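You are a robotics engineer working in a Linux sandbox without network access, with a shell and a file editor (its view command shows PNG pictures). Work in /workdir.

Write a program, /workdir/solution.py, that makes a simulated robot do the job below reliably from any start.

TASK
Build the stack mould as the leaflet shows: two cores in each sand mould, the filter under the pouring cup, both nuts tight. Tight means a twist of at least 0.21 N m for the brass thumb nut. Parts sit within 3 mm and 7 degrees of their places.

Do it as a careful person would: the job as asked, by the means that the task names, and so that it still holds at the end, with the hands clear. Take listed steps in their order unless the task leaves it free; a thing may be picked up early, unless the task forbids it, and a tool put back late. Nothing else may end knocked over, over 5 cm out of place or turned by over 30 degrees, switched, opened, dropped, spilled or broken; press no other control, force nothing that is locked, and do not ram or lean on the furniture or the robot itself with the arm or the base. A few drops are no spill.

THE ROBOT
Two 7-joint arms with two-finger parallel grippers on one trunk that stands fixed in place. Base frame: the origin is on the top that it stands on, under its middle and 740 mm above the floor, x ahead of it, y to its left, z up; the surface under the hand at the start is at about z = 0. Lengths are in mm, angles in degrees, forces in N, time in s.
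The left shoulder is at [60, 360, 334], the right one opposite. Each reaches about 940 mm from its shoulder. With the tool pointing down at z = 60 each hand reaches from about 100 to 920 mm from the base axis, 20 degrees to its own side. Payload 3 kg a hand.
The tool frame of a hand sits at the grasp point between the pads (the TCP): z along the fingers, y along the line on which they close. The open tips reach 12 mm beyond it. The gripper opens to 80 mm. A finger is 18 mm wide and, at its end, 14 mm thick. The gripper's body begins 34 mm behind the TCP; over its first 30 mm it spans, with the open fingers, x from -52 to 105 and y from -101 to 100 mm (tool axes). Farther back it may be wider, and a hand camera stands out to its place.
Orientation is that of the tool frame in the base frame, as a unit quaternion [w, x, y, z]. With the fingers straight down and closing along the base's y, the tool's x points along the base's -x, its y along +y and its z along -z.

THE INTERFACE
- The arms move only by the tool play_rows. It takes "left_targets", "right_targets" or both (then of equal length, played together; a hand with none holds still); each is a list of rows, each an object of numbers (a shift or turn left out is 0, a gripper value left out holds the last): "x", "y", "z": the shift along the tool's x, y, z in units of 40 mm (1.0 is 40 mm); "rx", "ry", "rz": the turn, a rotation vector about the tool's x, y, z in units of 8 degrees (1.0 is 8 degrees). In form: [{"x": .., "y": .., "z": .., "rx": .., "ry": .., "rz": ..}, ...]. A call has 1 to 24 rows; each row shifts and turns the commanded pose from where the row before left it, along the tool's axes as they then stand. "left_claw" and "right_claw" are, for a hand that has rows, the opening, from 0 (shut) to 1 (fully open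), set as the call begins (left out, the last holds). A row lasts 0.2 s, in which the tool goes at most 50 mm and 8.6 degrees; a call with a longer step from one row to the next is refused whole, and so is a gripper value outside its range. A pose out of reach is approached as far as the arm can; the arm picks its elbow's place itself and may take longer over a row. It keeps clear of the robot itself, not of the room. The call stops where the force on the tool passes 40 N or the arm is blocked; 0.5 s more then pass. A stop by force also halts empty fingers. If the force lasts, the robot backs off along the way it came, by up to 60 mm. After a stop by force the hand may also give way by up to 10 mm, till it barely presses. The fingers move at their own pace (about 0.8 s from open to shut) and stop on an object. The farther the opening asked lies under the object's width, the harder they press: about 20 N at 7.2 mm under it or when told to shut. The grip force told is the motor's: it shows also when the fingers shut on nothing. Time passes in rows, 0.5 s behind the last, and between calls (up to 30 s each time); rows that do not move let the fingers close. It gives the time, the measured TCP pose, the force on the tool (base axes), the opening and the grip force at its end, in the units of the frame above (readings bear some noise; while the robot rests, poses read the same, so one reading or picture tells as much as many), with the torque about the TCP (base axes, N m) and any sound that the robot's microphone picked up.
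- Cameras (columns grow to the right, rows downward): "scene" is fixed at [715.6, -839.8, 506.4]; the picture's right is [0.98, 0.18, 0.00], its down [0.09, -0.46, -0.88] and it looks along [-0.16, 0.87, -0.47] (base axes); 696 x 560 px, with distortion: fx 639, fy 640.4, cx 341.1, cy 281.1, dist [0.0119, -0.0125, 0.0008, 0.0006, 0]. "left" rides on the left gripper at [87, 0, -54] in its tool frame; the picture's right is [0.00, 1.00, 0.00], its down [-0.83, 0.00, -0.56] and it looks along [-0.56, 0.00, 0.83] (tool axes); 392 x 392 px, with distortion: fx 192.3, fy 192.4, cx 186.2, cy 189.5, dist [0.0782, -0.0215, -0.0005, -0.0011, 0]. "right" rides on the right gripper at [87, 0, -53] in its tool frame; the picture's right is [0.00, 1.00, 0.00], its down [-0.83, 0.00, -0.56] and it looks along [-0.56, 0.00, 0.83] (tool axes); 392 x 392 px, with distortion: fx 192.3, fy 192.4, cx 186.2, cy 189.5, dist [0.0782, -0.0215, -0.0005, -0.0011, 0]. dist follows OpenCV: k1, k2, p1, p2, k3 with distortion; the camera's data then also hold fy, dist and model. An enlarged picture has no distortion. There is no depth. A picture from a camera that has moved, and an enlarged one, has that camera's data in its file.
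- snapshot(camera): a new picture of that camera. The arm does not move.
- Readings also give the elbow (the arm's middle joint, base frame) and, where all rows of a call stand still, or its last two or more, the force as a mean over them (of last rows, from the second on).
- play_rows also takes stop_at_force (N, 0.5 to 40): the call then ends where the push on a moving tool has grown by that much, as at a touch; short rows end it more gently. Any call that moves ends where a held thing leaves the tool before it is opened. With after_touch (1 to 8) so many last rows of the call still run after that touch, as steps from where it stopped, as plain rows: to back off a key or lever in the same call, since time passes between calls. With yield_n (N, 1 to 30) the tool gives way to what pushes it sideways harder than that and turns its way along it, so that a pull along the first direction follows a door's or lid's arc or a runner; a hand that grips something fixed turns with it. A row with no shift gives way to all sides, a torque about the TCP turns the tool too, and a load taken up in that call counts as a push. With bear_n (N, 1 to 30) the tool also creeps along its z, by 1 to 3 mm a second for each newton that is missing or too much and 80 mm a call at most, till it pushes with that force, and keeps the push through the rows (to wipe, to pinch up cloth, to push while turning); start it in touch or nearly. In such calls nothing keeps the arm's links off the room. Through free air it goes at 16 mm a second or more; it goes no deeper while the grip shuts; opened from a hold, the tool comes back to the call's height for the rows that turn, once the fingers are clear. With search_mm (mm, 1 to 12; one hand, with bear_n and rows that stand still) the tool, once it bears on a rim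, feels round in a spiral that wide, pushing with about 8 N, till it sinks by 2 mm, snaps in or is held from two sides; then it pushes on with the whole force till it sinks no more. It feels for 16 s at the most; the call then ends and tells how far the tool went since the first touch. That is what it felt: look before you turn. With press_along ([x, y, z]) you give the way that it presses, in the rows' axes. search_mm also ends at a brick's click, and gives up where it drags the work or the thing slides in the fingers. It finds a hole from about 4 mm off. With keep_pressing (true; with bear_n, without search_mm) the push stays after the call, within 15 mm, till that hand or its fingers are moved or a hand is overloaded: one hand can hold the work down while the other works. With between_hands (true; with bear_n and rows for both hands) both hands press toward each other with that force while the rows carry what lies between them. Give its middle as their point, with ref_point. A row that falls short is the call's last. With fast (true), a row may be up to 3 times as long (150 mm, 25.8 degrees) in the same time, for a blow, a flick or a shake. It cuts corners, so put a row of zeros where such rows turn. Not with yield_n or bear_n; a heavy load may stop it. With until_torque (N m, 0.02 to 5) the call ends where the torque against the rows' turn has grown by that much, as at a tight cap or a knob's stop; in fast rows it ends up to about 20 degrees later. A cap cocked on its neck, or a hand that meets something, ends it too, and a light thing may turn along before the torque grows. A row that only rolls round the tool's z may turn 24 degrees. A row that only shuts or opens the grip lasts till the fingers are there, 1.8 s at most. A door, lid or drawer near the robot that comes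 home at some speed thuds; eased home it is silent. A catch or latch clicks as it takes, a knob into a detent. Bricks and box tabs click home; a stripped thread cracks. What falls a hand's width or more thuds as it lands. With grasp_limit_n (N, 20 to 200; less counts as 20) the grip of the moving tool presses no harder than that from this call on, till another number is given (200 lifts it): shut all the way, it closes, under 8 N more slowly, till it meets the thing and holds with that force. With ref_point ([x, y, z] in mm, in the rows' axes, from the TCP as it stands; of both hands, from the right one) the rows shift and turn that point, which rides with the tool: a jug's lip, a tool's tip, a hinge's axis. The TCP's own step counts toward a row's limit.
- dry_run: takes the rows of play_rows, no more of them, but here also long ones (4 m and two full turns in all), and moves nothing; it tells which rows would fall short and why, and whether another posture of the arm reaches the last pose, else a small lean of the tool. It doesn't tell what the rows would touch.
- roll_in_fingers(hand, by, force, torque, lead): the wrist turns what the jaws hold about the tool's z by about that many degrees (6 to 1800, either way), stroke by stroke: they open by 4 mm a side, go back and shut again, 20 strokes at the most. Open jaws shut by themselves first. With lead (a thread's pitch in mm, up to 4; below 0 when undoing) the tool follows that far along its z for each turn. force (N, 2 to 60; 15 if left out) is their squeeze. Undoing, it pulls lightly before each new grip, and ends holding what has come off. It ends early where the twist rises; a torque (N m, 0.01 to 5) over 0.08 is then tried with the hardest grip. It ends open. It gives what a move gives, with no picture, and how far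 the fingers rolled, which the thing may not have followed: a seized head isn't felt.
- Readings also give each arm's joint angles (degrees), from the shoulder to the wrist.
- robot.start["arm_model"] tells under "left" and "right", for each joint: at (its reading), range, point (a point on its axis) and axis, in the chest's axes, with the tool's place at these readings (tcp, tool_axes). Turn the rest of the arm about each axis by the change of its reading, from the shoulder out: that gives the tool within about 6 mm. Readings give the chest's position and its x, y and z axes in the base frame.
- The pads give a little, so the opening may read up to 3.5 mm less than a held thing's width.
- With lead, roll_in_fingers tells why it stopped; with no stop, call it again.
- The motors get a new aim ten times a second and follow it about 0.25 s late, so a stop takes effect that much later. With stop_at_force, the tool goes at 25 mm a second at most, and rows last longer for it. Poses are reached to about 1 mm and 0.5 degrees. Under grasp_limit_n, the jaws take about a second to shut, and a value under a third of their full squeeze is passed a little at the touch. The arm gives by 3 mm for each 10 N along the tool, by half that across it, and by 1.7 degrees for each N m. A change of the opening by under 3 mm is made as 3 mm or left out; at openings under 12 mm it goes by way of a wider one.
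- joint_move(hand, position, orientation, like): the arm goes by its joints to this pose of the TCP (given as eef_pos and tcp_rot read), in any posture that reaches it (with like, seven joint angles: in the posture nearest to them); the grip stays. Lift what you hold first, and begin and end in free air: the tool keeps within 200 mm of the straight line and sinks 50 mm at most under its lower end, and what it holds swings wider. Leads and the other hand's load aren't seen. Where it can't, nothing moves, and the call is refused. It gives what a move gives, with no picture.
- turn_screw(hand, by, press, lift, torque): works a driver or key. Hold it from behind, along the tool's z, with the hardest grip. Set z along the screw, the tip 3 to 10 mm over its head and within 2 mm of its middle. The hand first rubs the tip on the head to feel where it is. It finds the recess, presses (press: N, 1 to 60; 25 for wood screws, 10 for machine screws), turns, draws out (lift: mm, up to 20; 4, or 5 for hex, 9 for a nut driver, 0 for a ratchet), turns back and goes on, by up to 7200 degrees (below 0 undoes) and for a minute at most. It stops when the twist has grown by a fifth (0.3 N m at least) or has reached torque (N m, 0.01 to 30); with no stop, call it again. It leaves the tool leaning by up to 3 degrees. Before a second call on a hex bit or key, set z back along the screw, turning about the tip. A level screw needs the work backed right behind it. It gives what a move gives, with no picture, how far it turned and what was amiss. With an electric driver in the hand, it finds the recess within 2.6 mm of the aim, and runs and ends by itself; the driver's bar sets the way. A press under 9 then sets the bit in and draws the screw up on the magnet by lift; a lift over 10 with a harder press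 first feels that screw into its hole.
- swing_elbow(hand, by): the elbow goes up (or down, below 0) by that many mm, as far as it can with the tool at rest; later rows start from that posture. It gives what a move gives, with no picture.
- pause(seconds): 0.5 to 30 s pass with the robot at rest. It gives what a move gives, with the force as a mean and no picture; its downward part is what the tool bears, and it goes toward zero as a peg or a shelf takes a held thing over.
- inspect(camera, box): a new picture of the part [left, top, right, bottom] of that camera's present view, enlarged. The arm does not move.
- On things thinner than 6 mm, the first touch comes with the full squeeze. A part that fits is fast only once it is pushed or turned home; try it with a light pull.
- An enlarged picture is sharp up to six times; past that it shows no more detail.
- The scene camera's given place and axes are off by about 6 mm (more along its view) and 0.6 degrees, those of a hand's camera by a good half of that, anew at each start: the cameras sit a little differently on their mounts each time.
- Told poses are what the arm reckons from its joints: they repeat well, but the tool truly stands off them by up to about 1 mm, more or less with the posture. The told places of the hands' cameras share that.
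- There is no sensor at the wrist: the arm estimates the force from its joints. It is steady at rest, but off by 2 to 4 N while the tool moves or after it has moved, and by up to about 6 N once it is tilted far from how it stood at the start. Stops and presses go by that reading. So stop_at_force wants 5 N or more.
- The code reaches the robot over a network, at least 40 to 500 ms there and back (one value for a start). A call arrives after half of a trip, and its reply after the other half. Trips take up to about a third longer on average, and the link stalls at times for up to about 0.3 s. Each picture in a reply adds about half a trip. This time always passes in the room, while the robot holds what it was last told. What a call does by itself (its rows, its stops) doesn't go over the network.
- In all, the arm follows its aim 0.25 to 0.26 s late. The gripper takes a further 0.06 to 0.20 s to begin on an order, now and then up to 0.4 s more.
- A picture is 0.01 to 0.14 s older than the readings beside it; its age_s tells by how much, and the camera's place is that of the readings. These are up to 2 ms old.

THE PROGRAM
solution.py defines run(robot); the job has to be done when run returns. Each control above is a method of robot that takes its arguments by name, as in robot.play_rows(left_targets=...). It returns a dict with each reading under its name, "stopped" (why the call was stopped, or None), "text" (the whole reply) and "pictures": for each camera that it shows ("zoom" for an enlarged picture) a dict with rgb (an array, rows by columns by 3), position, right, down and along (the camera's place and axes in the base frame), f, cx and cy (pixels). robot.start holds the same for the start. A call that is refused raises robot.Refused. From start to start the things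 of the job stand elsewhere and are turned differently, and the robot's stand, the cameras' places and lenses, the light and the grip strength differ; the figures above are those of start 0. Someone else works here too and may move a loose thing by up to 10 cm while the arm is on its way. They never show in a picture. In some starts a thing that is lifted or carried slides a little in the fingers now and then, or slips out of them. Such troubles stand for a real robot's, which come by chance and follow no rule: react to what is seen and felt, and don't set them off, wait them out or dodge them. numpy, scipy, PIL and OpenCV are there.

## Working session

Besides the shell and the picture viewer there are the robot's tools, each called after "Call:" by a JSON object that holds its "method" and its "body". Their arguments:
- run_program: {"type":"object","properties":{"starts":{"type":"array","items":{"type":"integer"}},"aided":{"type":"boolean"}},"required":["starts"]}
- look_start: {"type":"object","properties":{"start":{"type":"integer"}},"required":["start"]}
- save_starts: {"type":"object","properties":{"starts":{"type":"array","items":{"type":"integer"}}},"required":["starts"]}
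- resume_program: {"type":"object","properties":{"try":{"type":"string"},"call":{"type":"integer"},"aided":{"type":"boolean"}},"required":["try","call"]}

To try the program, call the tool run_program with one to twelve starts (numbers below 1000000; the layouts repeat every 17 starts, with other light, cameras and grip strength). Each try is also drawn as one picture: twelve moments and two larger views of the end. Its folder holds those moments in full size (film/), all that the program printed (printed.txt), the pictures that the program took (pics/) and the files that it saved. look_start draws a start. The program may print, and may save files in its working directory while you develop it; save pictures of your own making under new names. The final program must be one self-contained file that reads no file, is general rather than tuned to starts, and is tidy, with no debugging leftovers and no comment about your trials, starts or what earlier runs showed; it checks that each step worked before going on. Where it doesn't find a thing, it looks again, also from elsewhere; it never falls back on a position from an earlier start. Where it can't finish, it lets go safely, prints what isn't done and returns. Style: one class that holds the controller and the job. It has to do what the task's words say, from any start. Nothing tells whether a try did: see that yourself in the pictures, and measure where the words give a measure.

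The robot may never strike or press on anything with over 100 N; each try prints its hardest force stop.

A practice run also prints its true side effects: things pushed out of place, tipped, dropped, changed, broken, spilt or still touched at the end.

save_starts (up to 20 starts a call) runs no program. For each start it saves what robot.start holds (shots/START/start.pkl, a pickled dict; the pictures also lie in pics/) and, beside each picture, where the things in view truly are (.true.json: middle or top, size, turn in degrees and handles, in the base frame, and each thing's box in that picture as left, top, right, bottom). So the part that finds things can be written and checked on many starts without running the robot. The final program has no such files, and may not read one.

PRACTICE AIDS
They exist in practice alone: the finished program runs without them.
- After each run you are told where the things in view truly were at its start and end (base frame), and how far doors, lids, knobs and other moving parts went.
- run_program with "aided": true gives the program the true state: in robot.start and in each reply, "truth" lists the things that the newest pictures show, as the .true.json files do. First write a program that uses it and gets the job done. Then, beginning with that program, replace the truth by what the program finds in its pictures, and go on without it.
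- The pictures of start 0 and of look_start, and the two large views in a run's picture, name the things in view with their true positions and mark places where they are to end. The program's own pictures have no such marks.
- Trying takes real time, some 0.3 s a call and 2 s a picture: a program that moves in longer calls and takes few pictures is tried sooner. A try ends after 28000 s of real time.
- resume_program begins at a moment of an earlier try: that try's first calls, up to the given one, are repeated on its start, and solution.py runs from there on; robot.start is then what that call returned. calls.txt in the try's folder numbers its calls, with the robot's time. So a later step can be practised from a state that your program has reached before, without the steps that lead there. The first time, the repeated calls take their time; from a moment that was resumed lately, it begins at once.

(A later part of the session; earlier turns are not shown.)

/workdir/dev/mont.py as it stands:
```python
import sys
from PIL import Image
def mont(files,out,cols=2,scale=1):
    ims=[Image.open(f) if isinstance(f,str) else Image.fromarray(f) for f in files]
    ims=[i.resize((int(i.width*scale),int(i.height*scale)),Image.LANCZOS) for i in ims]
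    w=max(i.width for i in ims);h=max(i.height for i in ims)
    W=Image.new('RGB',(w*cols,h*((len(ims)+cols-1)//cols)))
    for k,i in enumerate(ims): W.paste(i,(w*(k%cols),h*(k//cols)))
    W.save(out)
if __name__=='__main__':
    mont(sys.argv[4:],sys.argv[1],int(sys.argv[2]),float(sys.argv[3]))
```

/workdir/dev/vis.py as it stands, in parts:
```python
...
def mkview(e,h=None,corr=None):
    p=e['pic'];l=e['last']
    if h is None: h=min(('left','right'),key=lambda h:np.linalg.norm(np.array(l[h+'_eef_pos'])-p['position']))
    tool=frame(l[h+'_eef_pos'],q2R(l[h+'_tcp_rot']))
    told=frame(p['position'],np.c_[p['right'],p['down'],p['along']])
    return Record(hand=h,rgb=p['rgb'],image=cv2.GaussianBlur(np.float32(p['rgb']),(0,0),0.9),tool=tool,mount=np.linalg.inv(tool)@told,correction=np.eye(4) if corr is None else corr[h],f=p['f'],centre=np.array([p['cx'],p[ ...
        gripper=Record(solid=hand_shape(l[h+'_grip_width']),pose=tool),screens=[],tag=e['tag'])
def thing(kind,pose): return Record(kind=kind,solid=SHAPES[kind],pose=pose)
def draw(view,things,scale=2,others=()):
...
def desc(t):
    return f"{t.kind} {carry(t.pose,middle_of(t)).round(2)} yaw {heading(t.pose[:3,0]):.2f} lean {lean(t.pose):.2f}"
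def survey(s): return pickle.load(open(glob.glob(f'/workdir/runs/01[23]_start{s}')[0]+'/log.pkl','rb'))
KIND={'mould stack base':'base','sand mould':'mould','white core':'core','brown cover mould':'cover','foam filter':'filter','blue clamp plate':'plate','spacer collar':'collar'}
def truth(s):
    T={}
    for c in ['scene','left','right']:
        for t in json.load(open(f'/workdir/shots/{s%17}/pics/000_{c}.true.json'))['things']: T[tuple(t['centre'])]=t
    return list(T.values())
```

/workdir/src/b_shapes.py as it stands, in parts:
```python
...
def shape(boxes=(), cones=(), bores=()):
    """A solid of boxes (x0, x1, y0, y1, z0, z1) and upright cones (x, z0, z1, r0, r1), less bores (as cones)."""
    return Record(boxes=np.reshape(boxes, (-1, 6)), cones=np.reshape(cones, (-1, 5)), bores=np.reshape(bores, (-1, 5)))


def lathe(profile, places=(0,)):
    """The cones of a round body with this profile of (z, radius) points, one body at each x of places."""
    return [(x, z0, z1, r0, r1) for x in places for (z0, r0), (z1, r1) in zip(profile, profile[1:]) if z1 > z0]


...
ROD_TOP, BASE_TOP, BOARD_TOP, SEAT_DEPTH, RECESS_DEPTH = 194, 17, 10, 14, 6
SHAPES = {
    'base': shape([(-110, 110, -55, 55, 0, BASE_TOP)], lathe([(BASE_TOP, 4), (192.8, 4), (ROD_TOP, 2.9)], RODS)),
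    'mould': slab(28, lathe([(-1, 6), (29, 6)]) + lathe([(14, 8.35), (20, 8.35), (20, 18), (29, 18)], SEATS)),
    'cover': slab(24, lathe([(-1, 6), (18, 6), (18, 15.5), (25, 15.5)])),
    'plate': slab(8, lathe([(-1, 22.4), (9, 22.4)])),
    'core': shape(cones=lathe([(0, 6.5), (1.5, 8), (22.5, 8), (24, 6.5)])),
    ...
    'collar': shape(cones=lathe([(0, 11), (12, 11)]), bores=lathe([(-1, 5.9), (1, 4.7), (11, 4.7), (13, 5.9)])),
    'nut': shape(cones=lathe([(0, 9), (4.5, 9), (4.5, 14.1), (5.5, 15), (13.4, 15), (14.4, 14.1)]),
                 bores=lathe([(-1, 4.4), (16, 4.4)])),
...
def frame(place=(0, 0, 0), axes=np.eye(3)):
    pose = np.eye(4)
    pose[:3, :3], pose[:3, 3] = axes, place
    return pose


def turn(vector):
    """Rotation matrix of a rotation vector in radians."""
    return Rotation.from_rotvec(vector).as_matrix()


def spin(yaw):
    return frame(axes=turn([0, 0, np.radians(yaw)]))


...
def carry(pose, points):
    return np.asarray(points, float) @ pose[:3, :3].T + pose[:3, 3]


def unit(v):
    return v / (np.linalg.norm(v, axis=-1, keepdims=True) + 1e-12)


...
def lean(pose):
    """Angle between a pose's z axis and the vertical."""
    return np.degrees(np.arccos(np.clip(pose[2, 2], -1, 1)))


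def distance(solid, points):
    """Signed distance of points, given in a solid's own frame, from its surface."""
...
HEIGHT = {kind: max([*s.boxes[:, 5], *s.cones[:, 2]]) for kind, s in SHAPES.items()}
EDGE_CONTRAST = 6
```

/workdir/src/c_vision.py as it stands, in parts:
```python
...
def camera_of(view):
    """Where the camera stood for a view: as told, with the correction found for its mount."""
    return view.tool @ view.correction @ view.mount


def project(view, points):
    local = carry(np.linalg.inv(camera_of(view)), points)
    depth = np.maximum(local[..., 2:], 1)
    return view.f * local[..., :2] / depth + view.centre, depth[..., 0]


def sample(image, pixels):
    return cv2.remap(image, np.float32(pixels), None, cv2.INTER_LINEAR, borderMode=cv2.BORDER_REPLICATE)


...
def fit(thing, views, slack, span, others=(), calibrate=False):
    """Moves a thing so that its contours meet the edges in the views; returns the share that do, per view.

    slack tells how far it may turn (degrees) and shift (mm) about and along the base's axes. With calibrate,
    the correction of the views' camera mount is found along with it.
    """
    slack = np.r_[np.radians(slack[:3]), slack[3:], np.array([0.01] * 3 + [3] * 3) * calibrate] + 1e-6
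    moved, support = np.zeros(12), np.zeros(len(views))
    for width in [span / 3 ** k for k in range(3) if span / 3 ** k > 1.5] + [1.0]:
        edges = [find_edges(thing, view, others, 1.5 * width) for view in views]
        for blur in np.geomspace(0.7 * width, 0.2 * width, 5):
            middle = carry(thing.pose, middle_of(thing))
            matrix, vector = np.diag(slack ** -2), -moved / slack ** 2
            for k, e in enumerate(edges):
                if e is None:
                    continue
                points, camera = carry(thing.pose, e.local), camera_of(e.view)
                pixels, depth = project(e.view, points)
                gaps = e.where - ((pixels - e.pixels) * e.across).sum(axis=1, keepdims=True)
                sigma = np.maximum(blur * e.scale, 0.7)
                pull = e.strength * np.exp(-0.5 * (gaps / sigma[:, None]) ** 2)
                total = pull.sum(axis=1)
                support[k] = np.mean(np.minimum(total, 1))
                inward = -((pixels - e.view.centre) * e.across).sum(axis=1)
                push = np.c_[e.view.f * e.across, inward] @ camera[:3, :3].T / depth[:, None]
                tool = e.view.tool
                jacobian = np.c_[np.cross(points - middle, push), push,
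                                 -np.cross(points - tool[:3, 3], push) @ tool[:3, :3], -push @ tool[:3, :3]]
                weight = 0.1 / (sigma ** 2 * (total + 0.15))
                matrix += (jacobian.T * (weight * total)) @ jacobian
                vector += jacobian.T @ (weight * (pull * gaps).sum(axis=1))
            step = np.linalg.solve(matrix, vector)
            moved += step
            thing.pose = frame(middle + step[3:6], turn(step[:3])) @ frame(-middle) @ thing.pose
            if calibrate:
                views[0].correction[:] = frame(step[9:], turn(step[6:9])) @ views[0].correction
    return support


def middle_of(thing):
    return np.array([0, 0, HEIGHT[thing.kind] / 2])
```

View /workdir/m1.png

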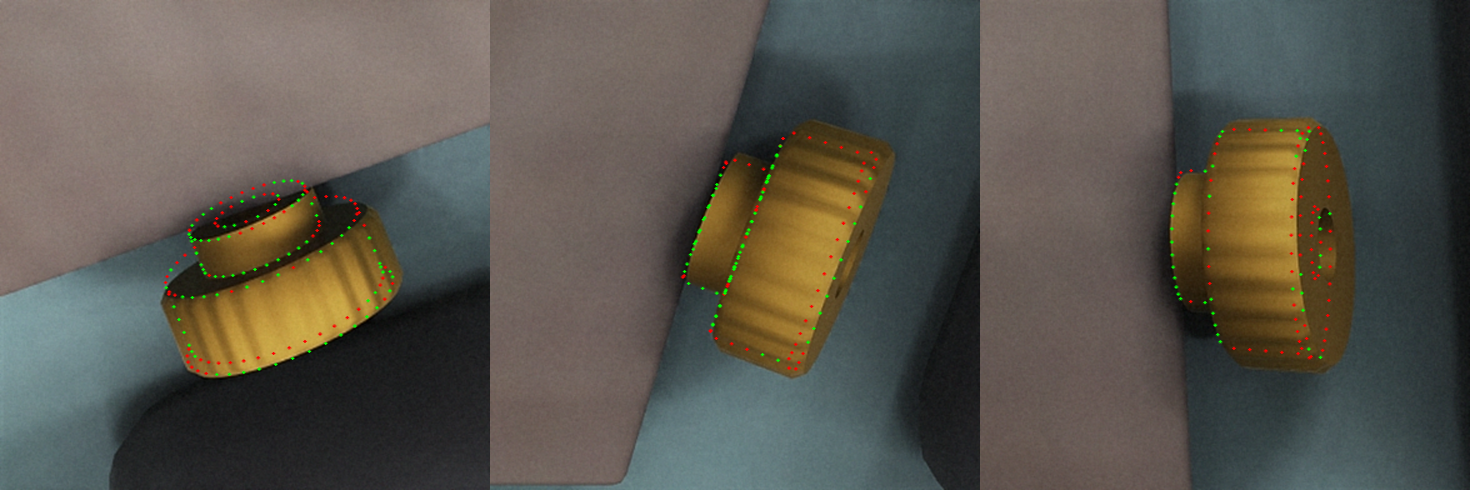

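```bash
cd /workdir; cat > /tmp/o.py <<'E'
exec(open('/workdir/dev/vis.py').read())
import collections
D=collections.defaultdict(list)
def feat(im):
    l=np.log(im+8); return np.dstack([l[...,0]-l[...,1],l[...,2]-l[...,1],l[...,1]])
for s in range(17,34):
    L=survey(s); T=truth(s)
    for st in ('right0','right1','left0','left1'):
        V=[mkview(e,st[:-1]) for e in L if e['tag'].startswith(st+'_')]
        F=[feat(v.image) for v in V]
        A=np.vstack([f[::4,::4].reshape(-1,3) for f in F]); ref=np.median(A[(A[:,0]<-0.13)&(A[:,1]<0.2)],0)-[-0.22,-0.03,0]
        for v,f in zip(V,F):
            def add(k,P):
                u=project(v,np.array(P))[0]
                if (u>5).all() and (u<386).all(): D[k].append(np.median(f[int(u[1])-1:int(u[1])+2,int(u[0])-1:int(u[0])+2].reshape(-1,3),0)-ref)
            g=f[(f[...,0]-ref[0]<-0.13)&(f[...,1]-ref[1]<0.15)]
            if len(g)>5000: D['table'].append(np.median(g,0)-ref)
            for t in T:
                k=KIND.get(t['name']); c=np.array(t['centre']); P=frame(c)@spin(t['yaw']); h=t['size'][2]/2
                if k in('mould','cover','plate'):
                    for x in (-62,62):
                        add(k,carry(P,[x,15,h]))
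                    if k=='cover': add('board',carry(P,[-20,44,-12]));add('board',carry(P,[105,0,-12]))
                elif k=='base': add(k,carry(P,[30,0,-80]));add(k,carry(P,[-30,0,-80]))
                elif k and t['tilt']==0: add(k,c+[6*(k=='collar'),5*(k=='collar'),h])
                elif k: add(k+'_t',c+[0,0,5])
            if s==24:
                for k,P in (('nut',(650,423,25)),('nut',(650,484,25)),('cuprim',(626,362,62)),('cupin',(626,350,45)),('collar',(592,423,22)),('bin',(560,548,35)),('cloth',(350,620,30)),('floor',(900,100,0))): add(k,P)
for k,v in D.items():
    v=np.array(v); print(k.ljust(9),len(v),*[np.percentile(v[:,i],[3,15,50,85,97]).round(2) for i in range(3)])
E
python /tmp/o.py
```

```text
table     399 [-0.23 -0.23 -0.22 -0.21 -0.19] [-0.04 -0.03 -0.03 -0.03 -0.02] [-0.33 -0.17 -0.01  0.08  0.15]
core      252 [-0.12 -0.03 -0.01  0.02  0.05] [-0.08 -0.05 -0.02  0.    0.03] [-0.02  0.34  0.52  0.66  0.73]
mould     371 [0.01 0.04 0.07 0.09 0.12] [-0.34 -0.32 -0.28 -0.23 -0.2 ] [0.22 0.28 0.36 0.43 0.49]
base      141 [-0.04 -0.03 -0.03 -0.02 -0.01] [0.04 0.05 0.06 0.07 0.07] [-0.36 -0.26 -0.11  0.03  0.09]
cover     82 [0.31 0.32 0.35 0.39 0.4 ] [-0.18 -0.17 -0.15 -0.13 -0.12] [-0.62 -0.53 -0.44 -0.34 -0.24]
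board     71 [-0.2   0.03  0.07  0.09  0.17] [-0.34 -0.09 -0.06 -0.05 -0.01] [-0.91 -0.59 -0.47 -0.35  0.31]
filter_t  6 [-0.02 -0.02 -0.02 -0.01 -0.01] [0.04 0.05 0.05 0.06 0.06] [0.07 0.12 0.22 0.32 0.33]
core_t    40 [-0.04 -0.03 -0.01  0.02  0.03] [-0.06 -0.05 -0.02  0.01  0.03] [0.31 0.48 0.56 0.62 0.68]
plate     76 [-0.19 -0.18 -0.17 -0.16 -0.15] [0.22 0.28 0.34 0.4  0.42] [-0.11 -0.01  0.08  0.18  0.3 ]
filter    64 [-0.04 -0.02 -0.01 -0.    0.01] [-0.    0.02  0.04  0.06  0.09] [-0.01  0.19  0.27  0.37  0.48]
collar    4 [0.   0.   0.01 0.05 0.08] [-0.08 -0.06 -0.02 -0.   -0.  ] [-0.05  0.05  0.25  0.34  0.36]
floor     2 [-0.02 -0.02 -0.01 -0.01 -0.01] [0.03 0.03 0.04 0.05 0.05] [-0.38 -0.3  -0.06  0.18  0.26]
cloth     1 [0.29 0.29 0.29 0.29 0.29] [-0.86 -0.86 -0.86 -0.86 -0.86] [0.31 0.31 0.31 0.31 0.31]
nut       7 [0.22 0.23 0.23 0.23 0.24] [-0.89 -0.88 -0.86 -0.83 -0.82] [0.07 0.08 0.12 0.18 0.21]
cuprim    3 [0.7  0.73 0.83 0.84 0.84] [-0.46 -0.46 -0.46 -0.42 -0.4 ] [-0.63 -0.61 -0.58 -0.46 -0.42]
cupin     3 [0.12 0.13 0.13 0.38 0.46] [-0.13 -0.11 -0.05 -0.04 -0.04] [-1.86 -1.81 -1.66 -1.6  -1.58]
bin       2 [-0.03 -0.02 -0.02 -0.02 -0.02] [0.01 0.01 0.01 0.01 0.01] [-0.49 -0.48 -0.42 -0.37 -0.35]
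```

```bash
cd /workdir; cat > /tmp/o.py <<'E'
exec(open('/workdir/dev/vis.py').read())
ims=[]
for s in (24,18,28):
    L=survey(s)
    S=[[mkview(e,st[:-1]) for e in L if e['tag'].startswith(st+'_')] for st in ('right0','right1','left0','left1')]
    X,Y=np.meshgrid(np.arange(100,900,2.),np.arange(-500,800,2.),indexing='ij')
    for V in S:
        for v in V:
            l=np.log(cv2.GaussianBlur(v.image,(0,0),1.0)+8); d=l-cv2.GaussianBlur(l,(0,0),5); v.hp=d
    t0=time.time()
    def ortho(V,z):
        out=np.full(X.shape+(3,),np.nan,'f')
        for v in V:
            u=project(v,np.dstack([X,Y,0*X+z]))[0]; m=(np.abs(u-195.5)<190).all(2)
            out[m]=sample(v.hp,u)[m]
        return out
    Z=np.arange(0,150,5); C=[]
    for z in Z:
        O=[ortho(V,z) for V in S]; num=0;den=0
        for i in range(4):
            for j in range(i):
                ok=np.isfinite(O[i][...,0]+O[j][...,0]).astype('f'); a=np.nan_to_num(O[i])*ok[...,None];b=np.nan_to_num(O[j])*ok[...,None]
                g=lambda x:cv2.blur(x,(9,9))
                n=g((a*b).sum(2))/np.sqrt((g((a*a).sum(2))+2e-5)*(g((b*b).sum(2))+2e-5))
                num=num+n*ok;den=den+ok
        C.append(num/np.maximum(den,1))
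    C=np.array(C); H=Z[C.argmax(0)]; print(time.time()-t0)
    im=cv2.applyColorMap(np.uint8(H*1.7),cv2.COLORMAP_TURBO)[...,::-1].copy(); im[C.max(0)<0.6]=128
    ims.append(im[::-1,::-1].copy())
mont(ims,'m1.png',2,1.1)
E
python /tmp/o.py
```

```text
27.793621301651
23.744558095932007
22.38512134552002
```

View /workdir/m1.png

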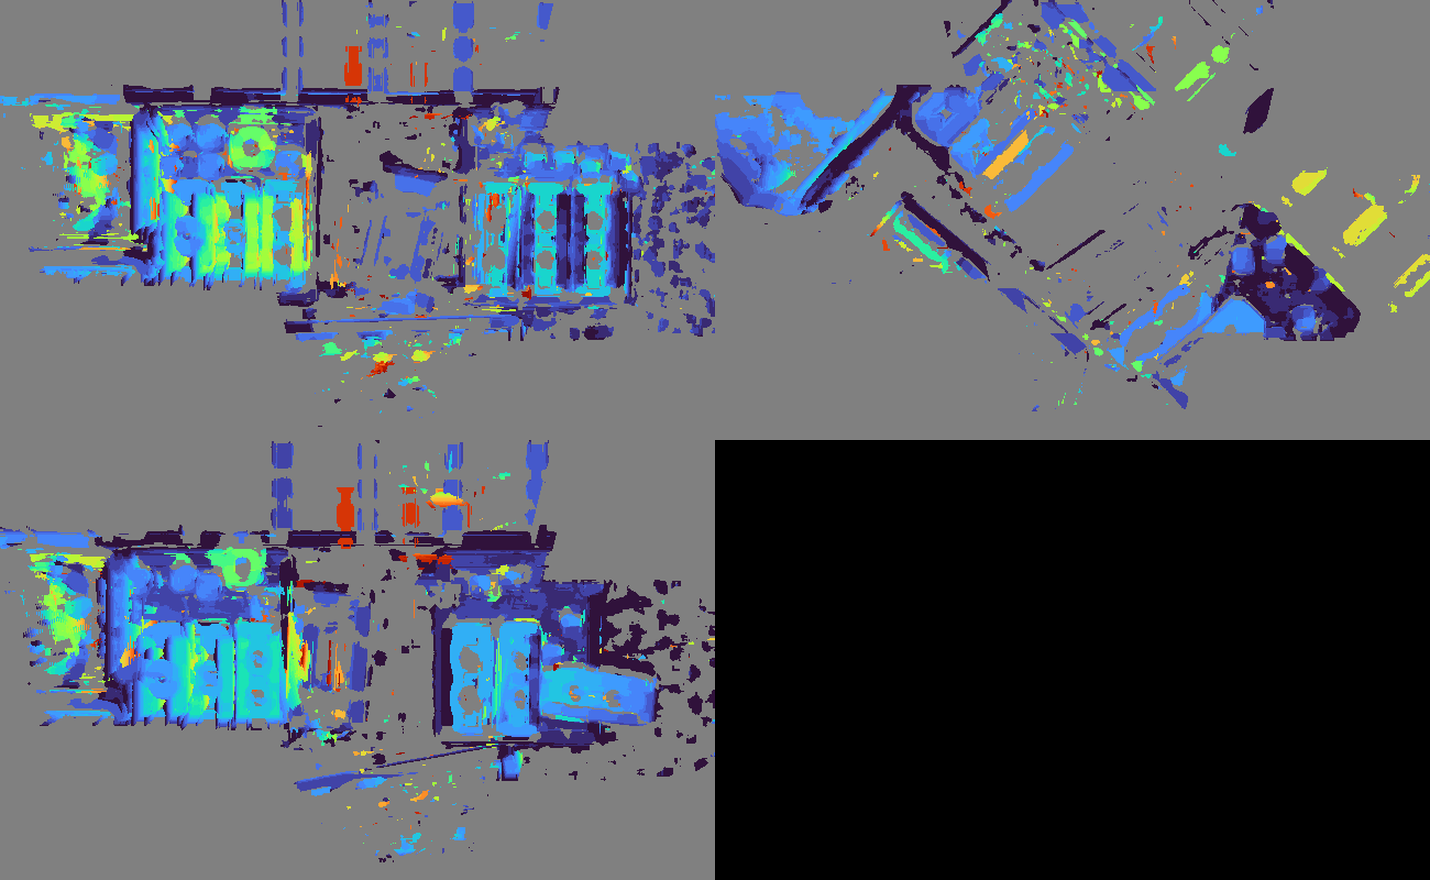

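```bash
cd /workdir; cat > src/d_survey.py <<'E'

# Colours as (log red/green, log blue/green), once the table has been brought to its own entry.
COLOURS = {'table': (-0.22, -0.03), 'board': (0.08, -0.07), 'grey': (-0.02, 0.03), 'white': (9, 9),
           'mould': (0.08, -0.31), 'cover': (0.35, -0.15), 'plate': (-0.17, 0.3), 'nut': (0.23, -0.78), 'cup': (0.6, -0.58)}
LABEL = {name: k + 1 for k, name in enumerate(COLOURS)}
MAP_CORNER, MAP_SIZE = np.array([0, -700]), (1000, 1500)


def tint(image):
    """Two colour ratios and the brightness of each pixel, as logarithms."""
    r, g, b = cv2.split(np.log(cv2.GaussianBlur(image, (0, 0), 1) + 8))
    return np.dstack([r - g, b - g, g])


def colour_cast(views):
    """How far a camera's colours are off, judged by the green table."""
    pixels = np.vstack([tint(v.image)[::4, ::4, :2].reshape(-1, 2) for v in views])
    return np.median(pixels[(pixels[:, 0] < -0.13) & (pixels[:, 0] + pixels[:, 1] < -0.14)], axis=0) - COLOURS['table']


def label(view, cast):
    """The nearest of COLOURS for each pixel; greys that outshine the ground count as white."""
    t = tint(view.image)
    labels = 1 + np.argmin([(t[..., 0] - cast[0] - a) ** 2 + (t[..., 1] - cast[1] - b) ** 2 for a, b in COLOURS.values()], axis=0)
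    board, grey = labels == LABEL['board'], labels == LABEL['grey']
    ground = np.r_[t[labels == LABEL['table'], 2], t[board, 2] + 0.45, np.median(t[..., 2])]
    labels[(grey | board) & (t[..., 2] > np.median(ground) + 0.15)] = LABEL['white']
    return np.uint8(labels)


def silhouette(thing, view, shrink=1):
    """The pixels that a thing covers in a view."""
    mask = np.zeros(np.array(view.image.shape[:2]) // shrink, np.uint8)
    for corners in thing.solid.hulls:
        pixels, depth = project(view, carry(thing.pose, corners))
        if (depth > 5).sum() > 2:
            outline = cv2.convexHull(np.float32((pixels[depth > 5] + 0.5) / shrink - 0.5))
            cv2.fillConvexPoly(mask, np.int32(16 * outline), 1, shift=4)
    return mask


def from_above(views, layers, z):
    """Lays one picture layer per view on the level z, as a map of 1 mm cells indexed by x and y."""
    out = np.zeros(MAP_SIZE, np.uint8)
    for view, layer in zip(views, layers):
        cells = np.array([[0, 1, MAP_CORNER[0]], [1, 0, MAP_CORNER[1]], [0, 0, z], [0, 0, 1]])
        lens = np.array([[view.f, 0, view.centre[0]], [0, view.f, view.centre[1]], [0, 0, 1]])
        cv2.warpPerspective(layer, lens @ np.linalg.inv(camera_of(view))[:3] @ cells, MAP_SIZE[::-1], out,
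                            cv2.INTER_NEAREST | cv2.WARP_INVERSE_MAP, cv2.BORDER_TRANSPARENT)
    return out


def disc(radius):
    return cv2.getStructuringElement(cv2.MORPH_ELLIPSE, (2 * radius + 1,) * 2)


def opened(mask, radius):
    return cv2.morphologyEx(np.uint8(mask), cv2.MORPH_OPEN, disc(radius)) > 0


def rectangles(mask, length, width):
    """Poses on the level 0 at which a rectangle of this size fills a map's mask and little lies round it."""
    coarse = cv2.resize(np.float32(mask), None, fx=0.25, fy=0.25, interpolation=cv2.INTER_AREA)
    x, y = 4 * np.mgrid[-36:37, -36:37]
    yaws, scores = np.arange(0, 180, 5), []
    for a in np.radians(yaws):
        beyond = np.maximum(np.abs(x * np.cos(a) + y * np.sin(a)) - length / 2, np.abs(y * np.cos(a) - x * np.sin(a)) - width / 2)
        inside, round_it = beyond < -1, (beyond > 3) & (beyond < 18)
        scores.append(cv2.filter2D(coarse, -1, np.float32(inside / inside.sum() - round_it / round_it.sum())))
    best = np.max(scores, axis=0)
    peaks = np.argwhere((best == ndimage.maximum_filter(best, 9)) & (best > 0.4))
    return [frame((*(MAP_CORNER + 4 * p + 1.5), 0)) @ spin(yaws[np.argmax([s[tuple(p)] for s in scores])]) for p in peaks]


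def spots(mask, ground, smallest, largest):
    """Middle and width of each patch of a map's mask that has about the right area and lies on the ground."""
    count, patches, stats, middles = cv2.connectedComponentsWithStats(np.uint8(mask))
    for k in range(1, count):
        left, top, w, h, area = stats[k]
        if smallest < area < largest and max(w, h) < 2.2 * np.sqrt(largest):
            window = np.s_[max(top - 12, 0):top + h + 12, max(left - 12, 0):left + w + 12]
            patch = patches[window] == k
            if ground[window][~patch].mean() > 0.3:
                yield MAP_CORNER + middles[k][::-1], min(cv2.minAreaRect(np.argwhere(patch))[1]) + 1


def table_outline(maps):
    """Mask of the table top: the hull of what is green on the maps."""
    green = opened(np.any([m == LABEL['table'] for m in maps], axis=0), 8)
    return cv2.fillConvexPoly(np.zeros(MAP_SIZE, np.uint8), cv2.convexHull(cv2.findNonZero(np.uint8(green))), 1) > 0


def sightings(views, table):
    """Rough poses of all that looks like a part in the views from one place, as (kind, pose)."""
    eye = camera_of(views[0])[:3, 3]
    seen = from_above(views, [v.labels for v in views], 20)
    has = {name: seen == k for name, k in LABEL.items()}
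    ground, neutral = has['table'] | has['board'], has['grey'] | has['white']

    def at(z, place):
        return eye + (np.r_[place[:2], 20] - eye) * (eye[2] - z) / (eye[2] - 20)

    for kind, mask, size, foot, top in (('base', has['grey'] & table, (220, 110), 0, BASE_TOP), ('mould', has['mould'], (180, 56), 10, 34),
                                        ('cover', has['cover'], (180, 56), 10, 30), ('plate', has['plate'], (180, 56), 20, 28)):
        for pose in rectangles(mask, *size):
            yield kind, frame((*at(top, pose[:, 3])[:2], foot), pose[:3, :3])
    found = [('cup', p) for p, _ in spots(ndimage.binary_fill_holes(opened(has['cup'], 1)), ground, 1200, 5000)]
    found += [('nut', p) for p, _ in spots(opened(has['nut'], 2), ground, 200, 1200)]
    white = ndimage.binary_fill_holes(cv2.morphologyEx(np.uint8(has['white'] & table), cv2.MORPH_CLOSE, disc(2)))
    found += [('core' if w < 19.5 else 'collar' if w < 25.5 else 'filter', p) for p, w in spots(opened(white, 3), ground, 110, 1200)]
    found += [('collar' if w < 26 else 'filter', p) for p, w in spots(opened(neutral & table, 6), ground, 250, 1400)
              if all(np.linalg.norm(p - q) > 18 for _, q in found)]
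    for kind, place in found:
        yield kind, frame((*at(5 + 0.7 * HEIGHT[kind], place)[:2], 5))

E
python - <<'E'
s=open('/workdir/src/b_shapes.py').read()
s=s.replace('''    return Record(boxes=np.reshape(boxes, (-1, 6)), cones=np.reshape(cones, (-1, 5)), bores=np.reshape(bores, (-1, 5)))
''','''    a = np.linspace(0, 2 * np.pi, 20, endpoint=False)
    hulls = [np.array(list(product(b[:2], b[2:4], b[4:]))) for b in boxes]
    hulls += [np.vstack([np.c_[x + r * np.cos(a), r * np.sin(a), z + 0 * a] for z, r in ((z0, r0), (z1, r1))])
              for x, z0, z1, r0, r1 in cones]
    return Record(boxes=np.reshape(boxes, (-1, 6)), cones=np.reshape(cones, (-1, 5)), bores=np.reshape(bores, (-1, 5)), hulls=hulls)
''')
open('/workdir/src/b_shapes.py','w').write(s)
E
cat >> dev/vis.py <<'E'
PAL=np.array([(0,0,0),(40,130,100),(120,85,60),(110,110,130),(255,255,255),(230,210,120),(150,40,50),(60,90,230),(200,160,0),(255,100,0)],np.uint8)
def stations(s):
    L=survey(s)
    S=[[mkview(e,st[:-1]) for e in L if e['tag'].startswith(st+'_')] for st in ('right0','right1','left0','left1')]
    for A in (S[:2],S[2:]):
        c=colour_cast(A[0]+A[1])
        for v in A[0]+A[1]: v.labels=label(v,c)*(1-silhouette(v.gripper,v))
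    return S
E
cat > /tmp/o.py <<'E'
exec(open('/workdir/dev/vis.py').read())
ims=[]
for s in map(int,sys.argv[1:]):
    t0=time.time()
    S=stations(s); t1=time.time()
    M=[from_above(V,[v.labels for v in V],0) for V in S]; table=table_outline(M)
    for k,V in enumerate(S):
        F=list(sightings(V,table))
        im=PAL[from_above(V,[v.labels for v in V],20)]; im[~table]//=2
        for kind,p in F:
            u=(p[:2,3]-MAP_CORNER)[::-1].astype(int); cv2.putText(im,kind[:3],tuple(u+[8,0]),0,0.8,(255,0,255),2); cv2.circle(im,tuple(u),3,(255,0,0),-1)
        if k in(1,3): ims.append(im[50:950,150:1400])
    print(t1-t0,time.time()-t1)
mont(ims,'m1.png',2,0.6)
E
python /tmp/o.py 17 18 32
```

```text
0.8868222236633301 6.127520561218262
0.8132328987121582 5.881308555603027
0.8321402072906494 6.246953248977661
```

View /workdir/m1.png

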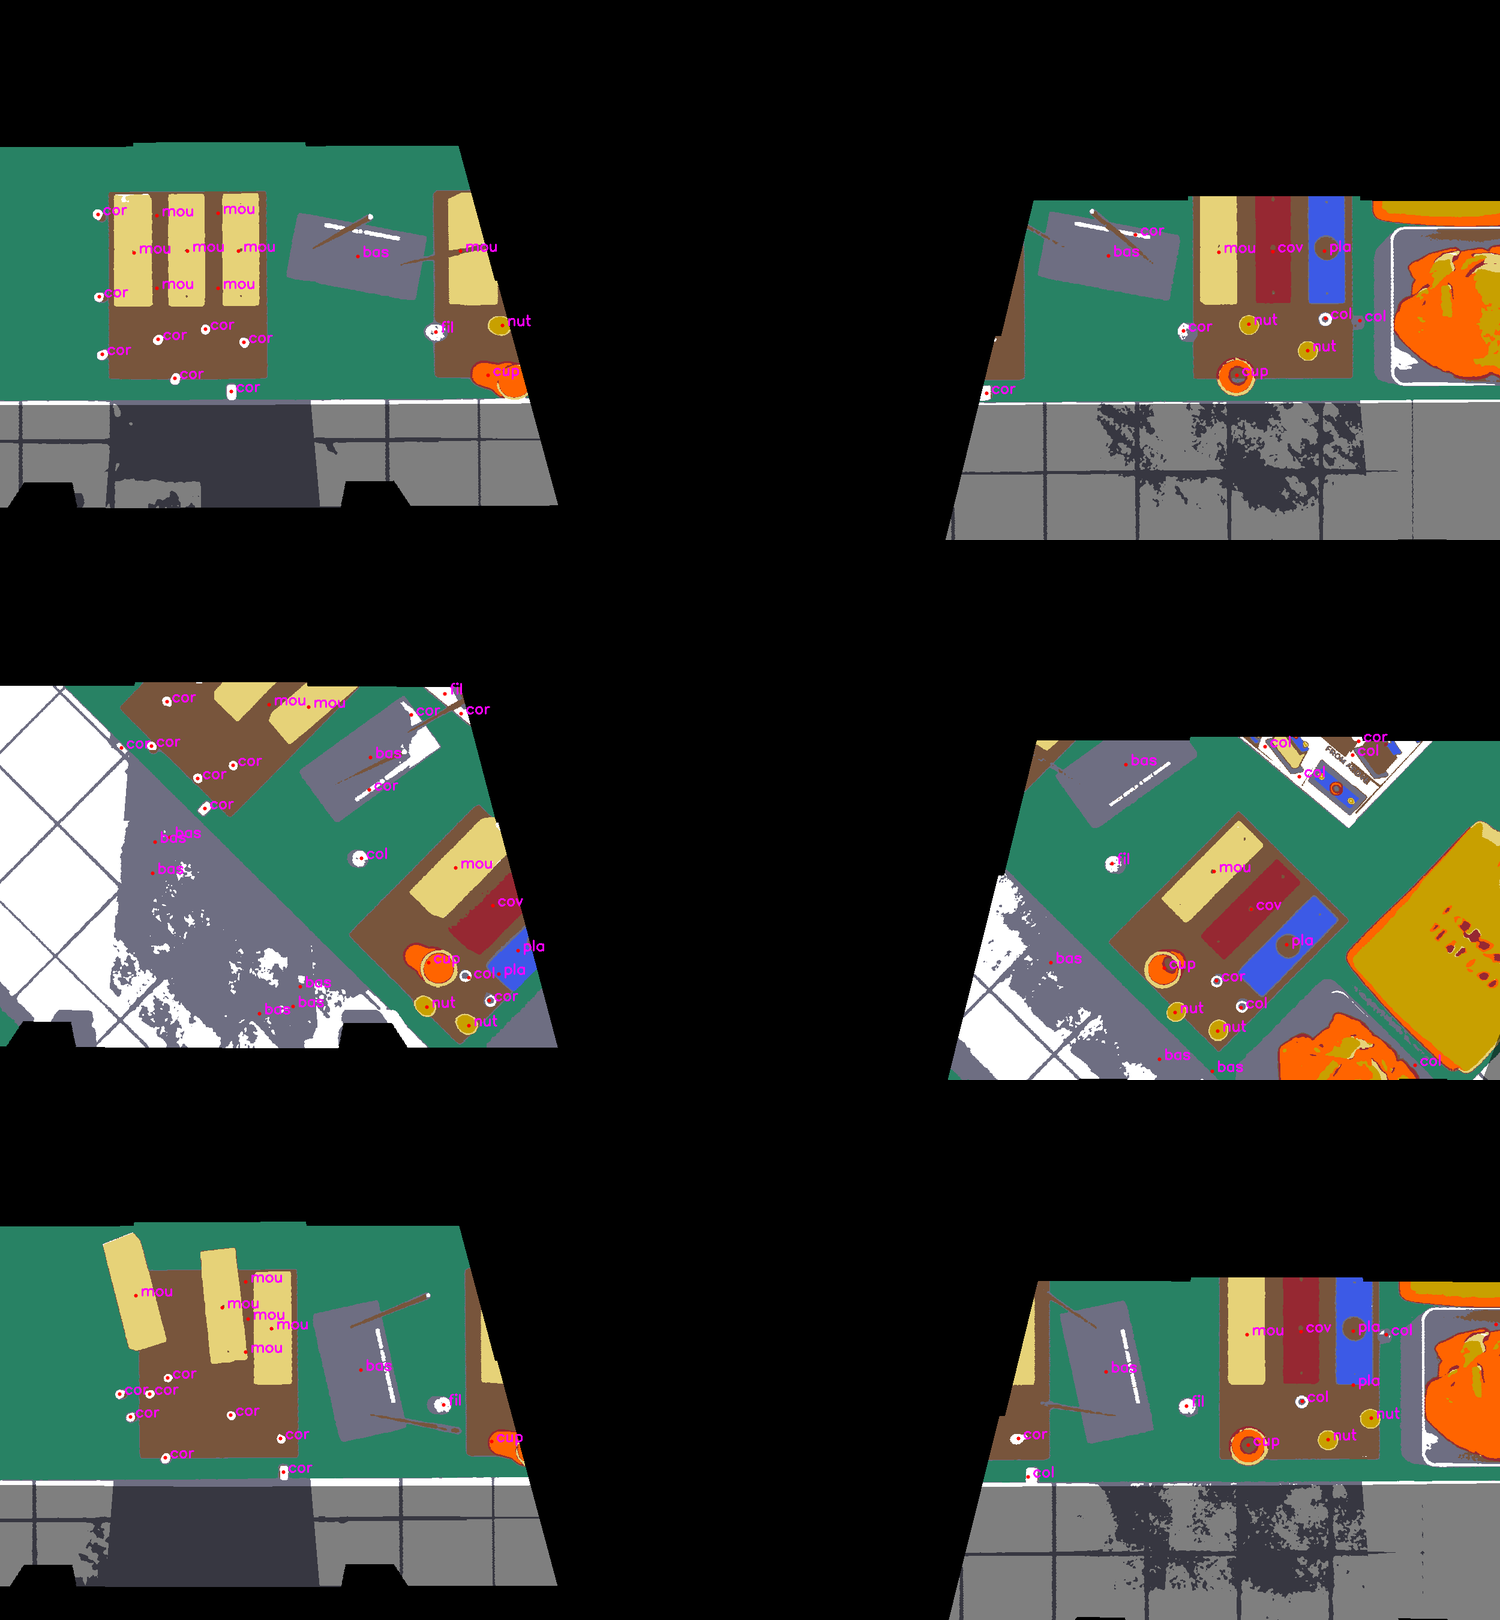

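```bash
cd /workdir; python - <<'E'
s=open('/workdir/src/d_survey.py').read()
a=s.index('def silhouette'); b=s.index('def from_above')
s=s[:a]+'''def silhouette(thing, view):
    """The pixels that a thing covers in a view."""
    mask = np.zeros(view.labels.shape, np.uint8)
    for corners in thing.solid.hulls:
        pixels, depth = project(view, carry(thing.pose, corners))
        if (depth > 5).sum() > 2:
            cv2.fillConvexPoly(mask, np.int32(16 * cv2.convexHull(np.float32(pixels[depth > 5]))), 1, shift=4)
    return mask


def cut_out(view, thing, size=80):
    """A small square view round a thing, whose labels tell which pixels have that thing's colours."""
    pixel, depth = project(view, middle(thing))
    scale = size * depth / view.f / (2.6 * thing.solid.extent + 20)
    warp = np.c_[scale * np.eye(2), size / 2 - scale * pixel]
    labels = cv2.warpAffine(view.labels, warp, (size, size), flags=cv2.INTER_NEAREST)
    mask = ndimage.binary_fill_holes(np.isin(labels, [LABEL[name] for name in LOOKS[thing.kind]]))
    return Record(**{**vars(view), 'f': view.f * scale, 'centre': (view.centre - pixel) * scale + size / 2,
                     'labels': np.float32(np.where(labels > 0, mask, 0.5))})


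def likeness(thing, cut, play=0):
    """How well a thing's colours fill its silhouette and end there, and the best shift of up to play pixels."""
    inside = silhouette(thing, cut)
    round_it = cv2.dilate(inside, disc(3)) - inside
    template = np.float32(inside / max(inside.sum(), 1) - round_it / max(round_it.sum(), 1))
    _, score, _, where = cv2.minMaxLoc(cv2.matchTemplate(np.pad(cut.labels, play), template, cv2.TM_CCORR))
    return score, np.array(where) - play


def showing(thing, views):
    """Those of the views that have a thing in the picture."""
    def share(view):
        pixels, depth = project(view, carry(thing.pose, np.vstack(thing.solid.hulls)))
        return np.mean((np.abs(pixels - len(view.image) / 2) < len(view.image) / 2).all(axis=1) & (depth > 30))

    return [view for view in views if share(view) > (0.2 if thing.kind in LONG else 0.8)]


def axis_turns():
    """Turns that point the z axis all round, about 20 degrees apart; the first leaves it upright."""
    return [turn(np.radians(tip) * np.array([np.cos(a), np.sin(a), 0])) for tip in range(0, 181, 18)
            for a in np.linspace(0, 2 * np.pi, max(1, round(18 * np.sin(np.radians(tip)))), endpoint=False)]


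def recognise(kind, place, views, others, upright_only=False):
    """The best pose for a round part near a place, as a thing with its score: first by colour, then by edges."""
    cuts = [cut_out(view, part(kind, frame(place) @ frame((0, 0, -HEIGHT[kind] / 2)))) for view in views]
    guesses = []
    for axes in axis_turns()[:1 if upright_only else None]:
        if kind in SYMMETRIC and axes[2, 2] < -0.01:
            break
        guess = part(kind, frame(place, axes) @ frame((0, 0, -HEIGHT[kind] / 2)))
        resting = place[2] - underside(guess) + BOARD_TOP / 2
        matrix, vector, guess.score = np.diag([1e-4, 1e-4, 0.01]), np.array([1e-4, 1e-4, 0.01]) * [*place[:2], resting], 0
        for cut in cuts:
            score, shift = likeness(guess, cut, 12)
            camera = camera_of(cut)
            ray = unit(camera[:3, :3] @ [*(project(cut, place)[0] + shift - cut.centre), cut.f])
            across = max(score, 0) ** 2 * (np.eye(3) - np.outer(ray, ray))
            matrix, vector, guess.score = matrix + across, vector + across @ camera[:3, 3], guess.score + score
        guess.pose[:3, 3] += np.linalg.solve(matrix, vector) - place
        guesses.append(guess)
    guesses[1:] = sorted(guesses[1:], key=lambda g: -g.score)[:5]
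    for k, guess in enumerate(guesses):
        support = fit(guess, views, (12, 12, 12, 3, 3, 3) if k else (0, 0, 0, 3, 3, 3), 2.5, others)
        guess.score = (np.mean(support) + np.mean([likeness(guess, cut)[0] for cut in cuts])) / 2 - 0.02 * bool(k)
    return max(guesses, key=lambda g: g.score)


'''+s[b:]
s=s.replace("MAP_CORNER, MAP_SIZE =","""LOOKS = {'base': ('grey',), 'mould': ('mould',), 'cover': ('cover',), 'plate': ('plate',), 'core': ('white', 'grey'),
         'filter': ('white', 'grey'), 'collar': ('white', 'grey'), 'nut': ('nut', 'mould'), 'cup': ('cup', 'cover', 'nut', 'mould')}
MAP_CORNER, MAP_SIZE =""").replace("(1000, 1500)","(1100, 1500)")
a=s.index('def spots')
s=s[:a]+'''def spots(mask, ground, smallest, largest):
    """Middles of the patches of a map's mask that have about the right area and lie on the ground."""
    count, patches, stats, middles = cv2.connectedComponentsWithStats(np.uint8(mask))
    for k in range(1, count):
        left, top, w, h, area = stats[k]
        if smallest < area < largest and max(w, h) < 2.2 * np.sqrt(largest):
            window = np.s_[max(top - 12, 0):top + h + 12, max(left - 12, 0):left + w + 12]
            if ground[window][patches[window] != k].mean() > 0.35:
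                yield MAP_CORNER + middles[k][::-1]


def table_outline(maps):
    """Mask of the table top: the hull of what is green on the maps, less what the grey floor parts from it."""
    green = opened(np.any([m == LABEL['table'] for m in maps], axis=0), 5)
    patches = ndimage.label(cv2.dilate(np.uint8(green), np.ones((61, 61))))[0]
    green &= patches == np.bincount(patches[green]).argmax()
    return cv2.fillConvexPoly(np.zeros(MAP_SIZE, np.uint8), cv2.convexHull(cv2.findNonZero(np.uint8(green))), 1) > 0


def sightings(views, table):
    """All that looks like a part in the views from one place, as (the kinds that it may be, rough pose)."""
    eye = camera_of(views[0])[:3, 3]
    seen = from_above(views, [v.labels for v in views], 20)
    has = {name: seen == k for name, k in LABEL.items()}
    ground, neutral = has['table'] | has['board'], (has['grey'] | has['white']) & table

    def at(z, place):
        return eye + (np.r_[place[:2], 20] - eye) * (eye[2] - z) / (eye[2] - 20)

    for kind, mask, size, foot, top in (('base', neutral, (220, 110), 0, 15), ('mould', has['mould'], (180, 56), 10, 30),
                                        ('cover', has['cover'], (180, 56), 10, 28), ('plate', has['plate'], (180, 56), 20, 26)):
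        for pose in rectangles(mask, *size):
            yield (kind,), frame((*at(top, pose[:, 3])[:2], foot), pose[:3, :3])
    white = cv2.morphologyEx(np.uint8(has['white'] & table), cv2.MORPH_CLOSE, disc(4))
    greys = ('core', 'collar', 'filter')
    for kinds, mask, smallest, largest in ((('cup',), opened(has['cup'], 1), 700, 5000), (('nut',), opened(has['nut'], 2), 200, 1200),
                                           (greys, opened(white, 4), 110, 1200), (greys, opened(neutral, 5), 150, 1400)):
        for place in spots(mask, ground, smallest, largest):
            yield kinds, frame(at(7 + 0.55 * HEIGHT[kinds[0]], place))


def find_parts(stations, table, known=()):
    """The parts, besides the known ones, that the views from several stations bear out."""
    views = [view for station in stations for view in station]
    guesses = [guess for station in stations for guess in sightings(station, table)]
    found, tried = list(known), []

    def free(point):
        return all(distance(t.solid, carry(np.linalg.inv(t.pose), [point]))[0] > 5 for t in found)

    long_parts = [part(kinds[0], pose) for kinds, pose in guesses if kinds[0] in LONG]
    for thing in long_parts:
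        seen, tip = showing(thing, views), 0 if thing.kind == 'base' else 6
        fit(thing, seen, (0, 0, 5, 8, 8, 0), 9)
        support = fit(thing, seen, (tip, tip, 3, 4, 4, 0.7 * tip), 4)
        thing.score = np.mean(sorted(support)[-3:]) * min(1, len(seen) / 2)
    for thing in sorted(long_parts, key=lambda t: -t.score):
        if thing.score > 0.45 and all(free(carry(thing.pose, (x, 0, 4))) for x in (-60, 0, 60)):
            found.append(thing)
    for kinds, pose in guesses:
        place = pose[:3, 3]
        if kinds[0] in LONG or not free(place) or any(np.linalg.norm(place - p) < 3 for p in tried):
            continue
        tried.append(place)
        seen = showing(part(kinds[0], pose), views)
        seen = sorted(seen, key=lambda v: np.linalg.norm(camera_of(v)[:2, 3] - place[:2]))[:3]
        for upright_only, enough in ((True, 0.68), (False, 0.45)) if seen else ():
            thing = max((recognise(kind, place, seen, found[:0], upright_only) for kind in kinds), key=lambda t: t.score)
            if thing.score > enough:
                found += [thing] * (free(middle(thing)) and -6 < underside(thing) < 45)
                break
    return found[len(known):]

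'''
open('/workdir/src/d_survey.py','w').write(s)
s=open('/workdir/src/b_shapes.py').read()
s=s.replace("bores=np.reshape(bores, (-1, 5)), hulls=hulls)","bores=np.reshape(bores, (-1, 5)),\n                  hulls=hulls, extent=np.linalg.norm(np.ptp(np.vstack(hulls), axis=0)[1:]) / 2)")
s=s.replace("EDGE_CONTRAST = 6","EDGE_CONTRAST = 6\nLONG, SYMMETRIC = ('base', 'mould', 'cover', 'plate'), ('core', 'collar', 'filter')")
s+='''

def part(kind, pose):
    return Record(kind=kind, solid=SHAPES[kind], pose=pose, score=0)


def middle(thing):
    return carry(thing.pose, (0, 0, HEIGHT[thing.kind] / 2))


def underside(thing):
    """Height of a thing's lowest point."""
    return carry(thing.pose, np.vstack(thing.solid.hulls))[:, 2].min()

'''
s=s.replace("lathe([(0, 9), (4.5, 9), (4.5, 14.1), (5.5, 15), (13.4, 15), (14.4, 14.1)])","lathe([(0, 8.5), (4.8, 8.5), (4.8, 14.7), (14.6, 14.3)])")
open('/workdir/src/b_shapes.py','w').write(s)
s=open('/workdir/src/c_vision.py').read()
s=s[:s.index('def middle_of')]
s=s.replace("middle = carry(thing.pose, middle_of(thing))","pivot = middle(thing)").replace("points - middle","points - pivot").replace("frame(middle + step[3:6], turn(step[:3])) @ frame(-middle)","frame(pivot + step[3:6], turn(step[:3])) @ frame(-pivot)")
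s=s.replace("+ [1.0]:","+ [1.3]:")
open('/workdir/src/c_vision.py','w').write(s)
s=open('/workdir/dev/vis.py').read()
s=s.replace("carry(t.pose,middle_of(t))","middle(t)").replace("Record(kind=kind,solid=SHAPES[kind],pose=pose)","part(kind,pose)")
s=s.replace("""    for A in (S[:2],S[2:]):
        c=colour_cast(A[0]+A[1])
        for v in A[0]+A[1]: v.labels=label(v,c)*(1-silhouette(v.gripper,v))
""","""    T=[t for t in truth(s) if KIND.get(t['name']) in ('mould','cover','plate') and t['tilt']==0]
    for A in (S[:2],S[2:]):
        c=colour_cast(A[0]+A[1]); corr=np.eye(4)
        for v in A[0]+A[1]: v.labels=label(v,c); v.labels*=1-silhouette(v.gripper,v); v.correction=corr
        for t in sorted(T,key=lambda t:np.linalg.norm(camera_of(A[0][0])[:2,3]+[100,0]-t['centre'][:2]))[:1]:
            m=part(KIND[t['name']],frame(np.array(t['centre'])-[0,0,t['size'][2]/2])@spin(t['yaw']))
            fit(m,showing(m,A[0]+A[1]),(0,0,0.3,0.3,0.3,0),9,calibrate=True)
""")
open('/workdir/dev/vis.py','w').write(s)
E
cat > dev/t_survey.py <<'E'
exec(open('/workdir/dev/vis.py').read())
import collections
for s in map(int,sys.argv[1:]):
    S=stations(s); t1=time.time()
    M=[from_above(V,[v.labels for v in V],0) for V in S]; table=table_outline(M)
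    F=find_parts(S,table)
    c=collections.Counter(t.kind for t in F); want=dict(base=1,mould=4,cover=1,plate=1,core=8,filter=1,collar=2,nut=2,cup=1)
    print('==',s-17,round(time.time()-t1,1),'BAD' ,{k:c[k]-n for k,n in want.items() if c[k]!=n}, 'min',{k:round(float(min(t.score for t in F if t.kind==k)),2) for k in c})
    for t in F:
        if lean(t.pose)>3 or c[t.kind]!=want[t.kind] or middle(t)[0]>850: print('    ',t.kind,middle(t).round(0),round(lean(t.pose)),round(t.score,2))
    for t in truth(s):
        k=KIND.get(t['name']); d=min([(np.linalg.norm(middle(f)-t['centre']),abs(min(lean(f.pose),180-lean(f.pose))-t['tilt'])) for f in F if f.kind==k]+[(999,0)])
        if d[0]>4 or d[1]>12: print('   MISS',k,t['centre'],t['tilt'],np.round(d))
E
(python dev/t_survey.py 17 18 19 20 21 22 23 24 25 > /tmp/a.txt 2>&1 & OMP_NUM_THREADS=1 python dev/t_survey.py 26 27 28 29 30 31 32 33 > /tmp/b.txt 2>&1; wait); cat /tmp/a.txt /tmp/b.txt
```

```text
numpy/_core/fromnumeric.py:3860: RuntimeWarning: Mean of empty slice.
  return _methods._mean(a, axis=axis, dtype=dtype,
numpy/_core/_methods.py:144: RuntimeWarning: invalid value encountered in scalar divide
  ret = ret.dtype.type(ret / rcount)
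Traceback (most recent call last):
  File "/workdir/dev/t_survey.py", line 6, in <module>
    F=find_parts(S,table)
  File "/workdir/src/d_survey.py", line 205, in find_parts
    found += [thing] * (free(middle(thing)) and -6 < underside(thing) < 45)
             ~~~~~~~~^~~~~~~~~~~~~~~~~~~~~~~~~~~~~~~~~~~~~~~~~~~~~~~~~~~~~~
TypeError: can't multiply sequence by non-int of type 'numpy.bool'
numpy/_core/fromnumeric.py:3860: RuntimeWarning: Mean of empty slice.
  return _methods._mean(a, axis=axis, dtype=dtype,
numpy/_core/_methods.py:144: RuntimeWarning: invalid value encountered in scalar divide
  ret = ret.dtype.type(ret / rcount)
Traceback (most recent call last):
  File "/workdir/dev/t_survey.py", line 6, in <module>
    F=find_parts(S,table)
  File "/workdir/src/d_survey.py", line 205, in find_parts
    found += [thing] * (free(middle(thing)) and -6 < underside(thing) < 45)
             ~~~~~~~~^~~~~~~~~~~~~~~~~~~~~~~~~~~~~~~~~~~~~~~~~~~~~~~~~~~~~~
TypeError: can't multiply sequence by non-int of type 'numpy.bool'
```

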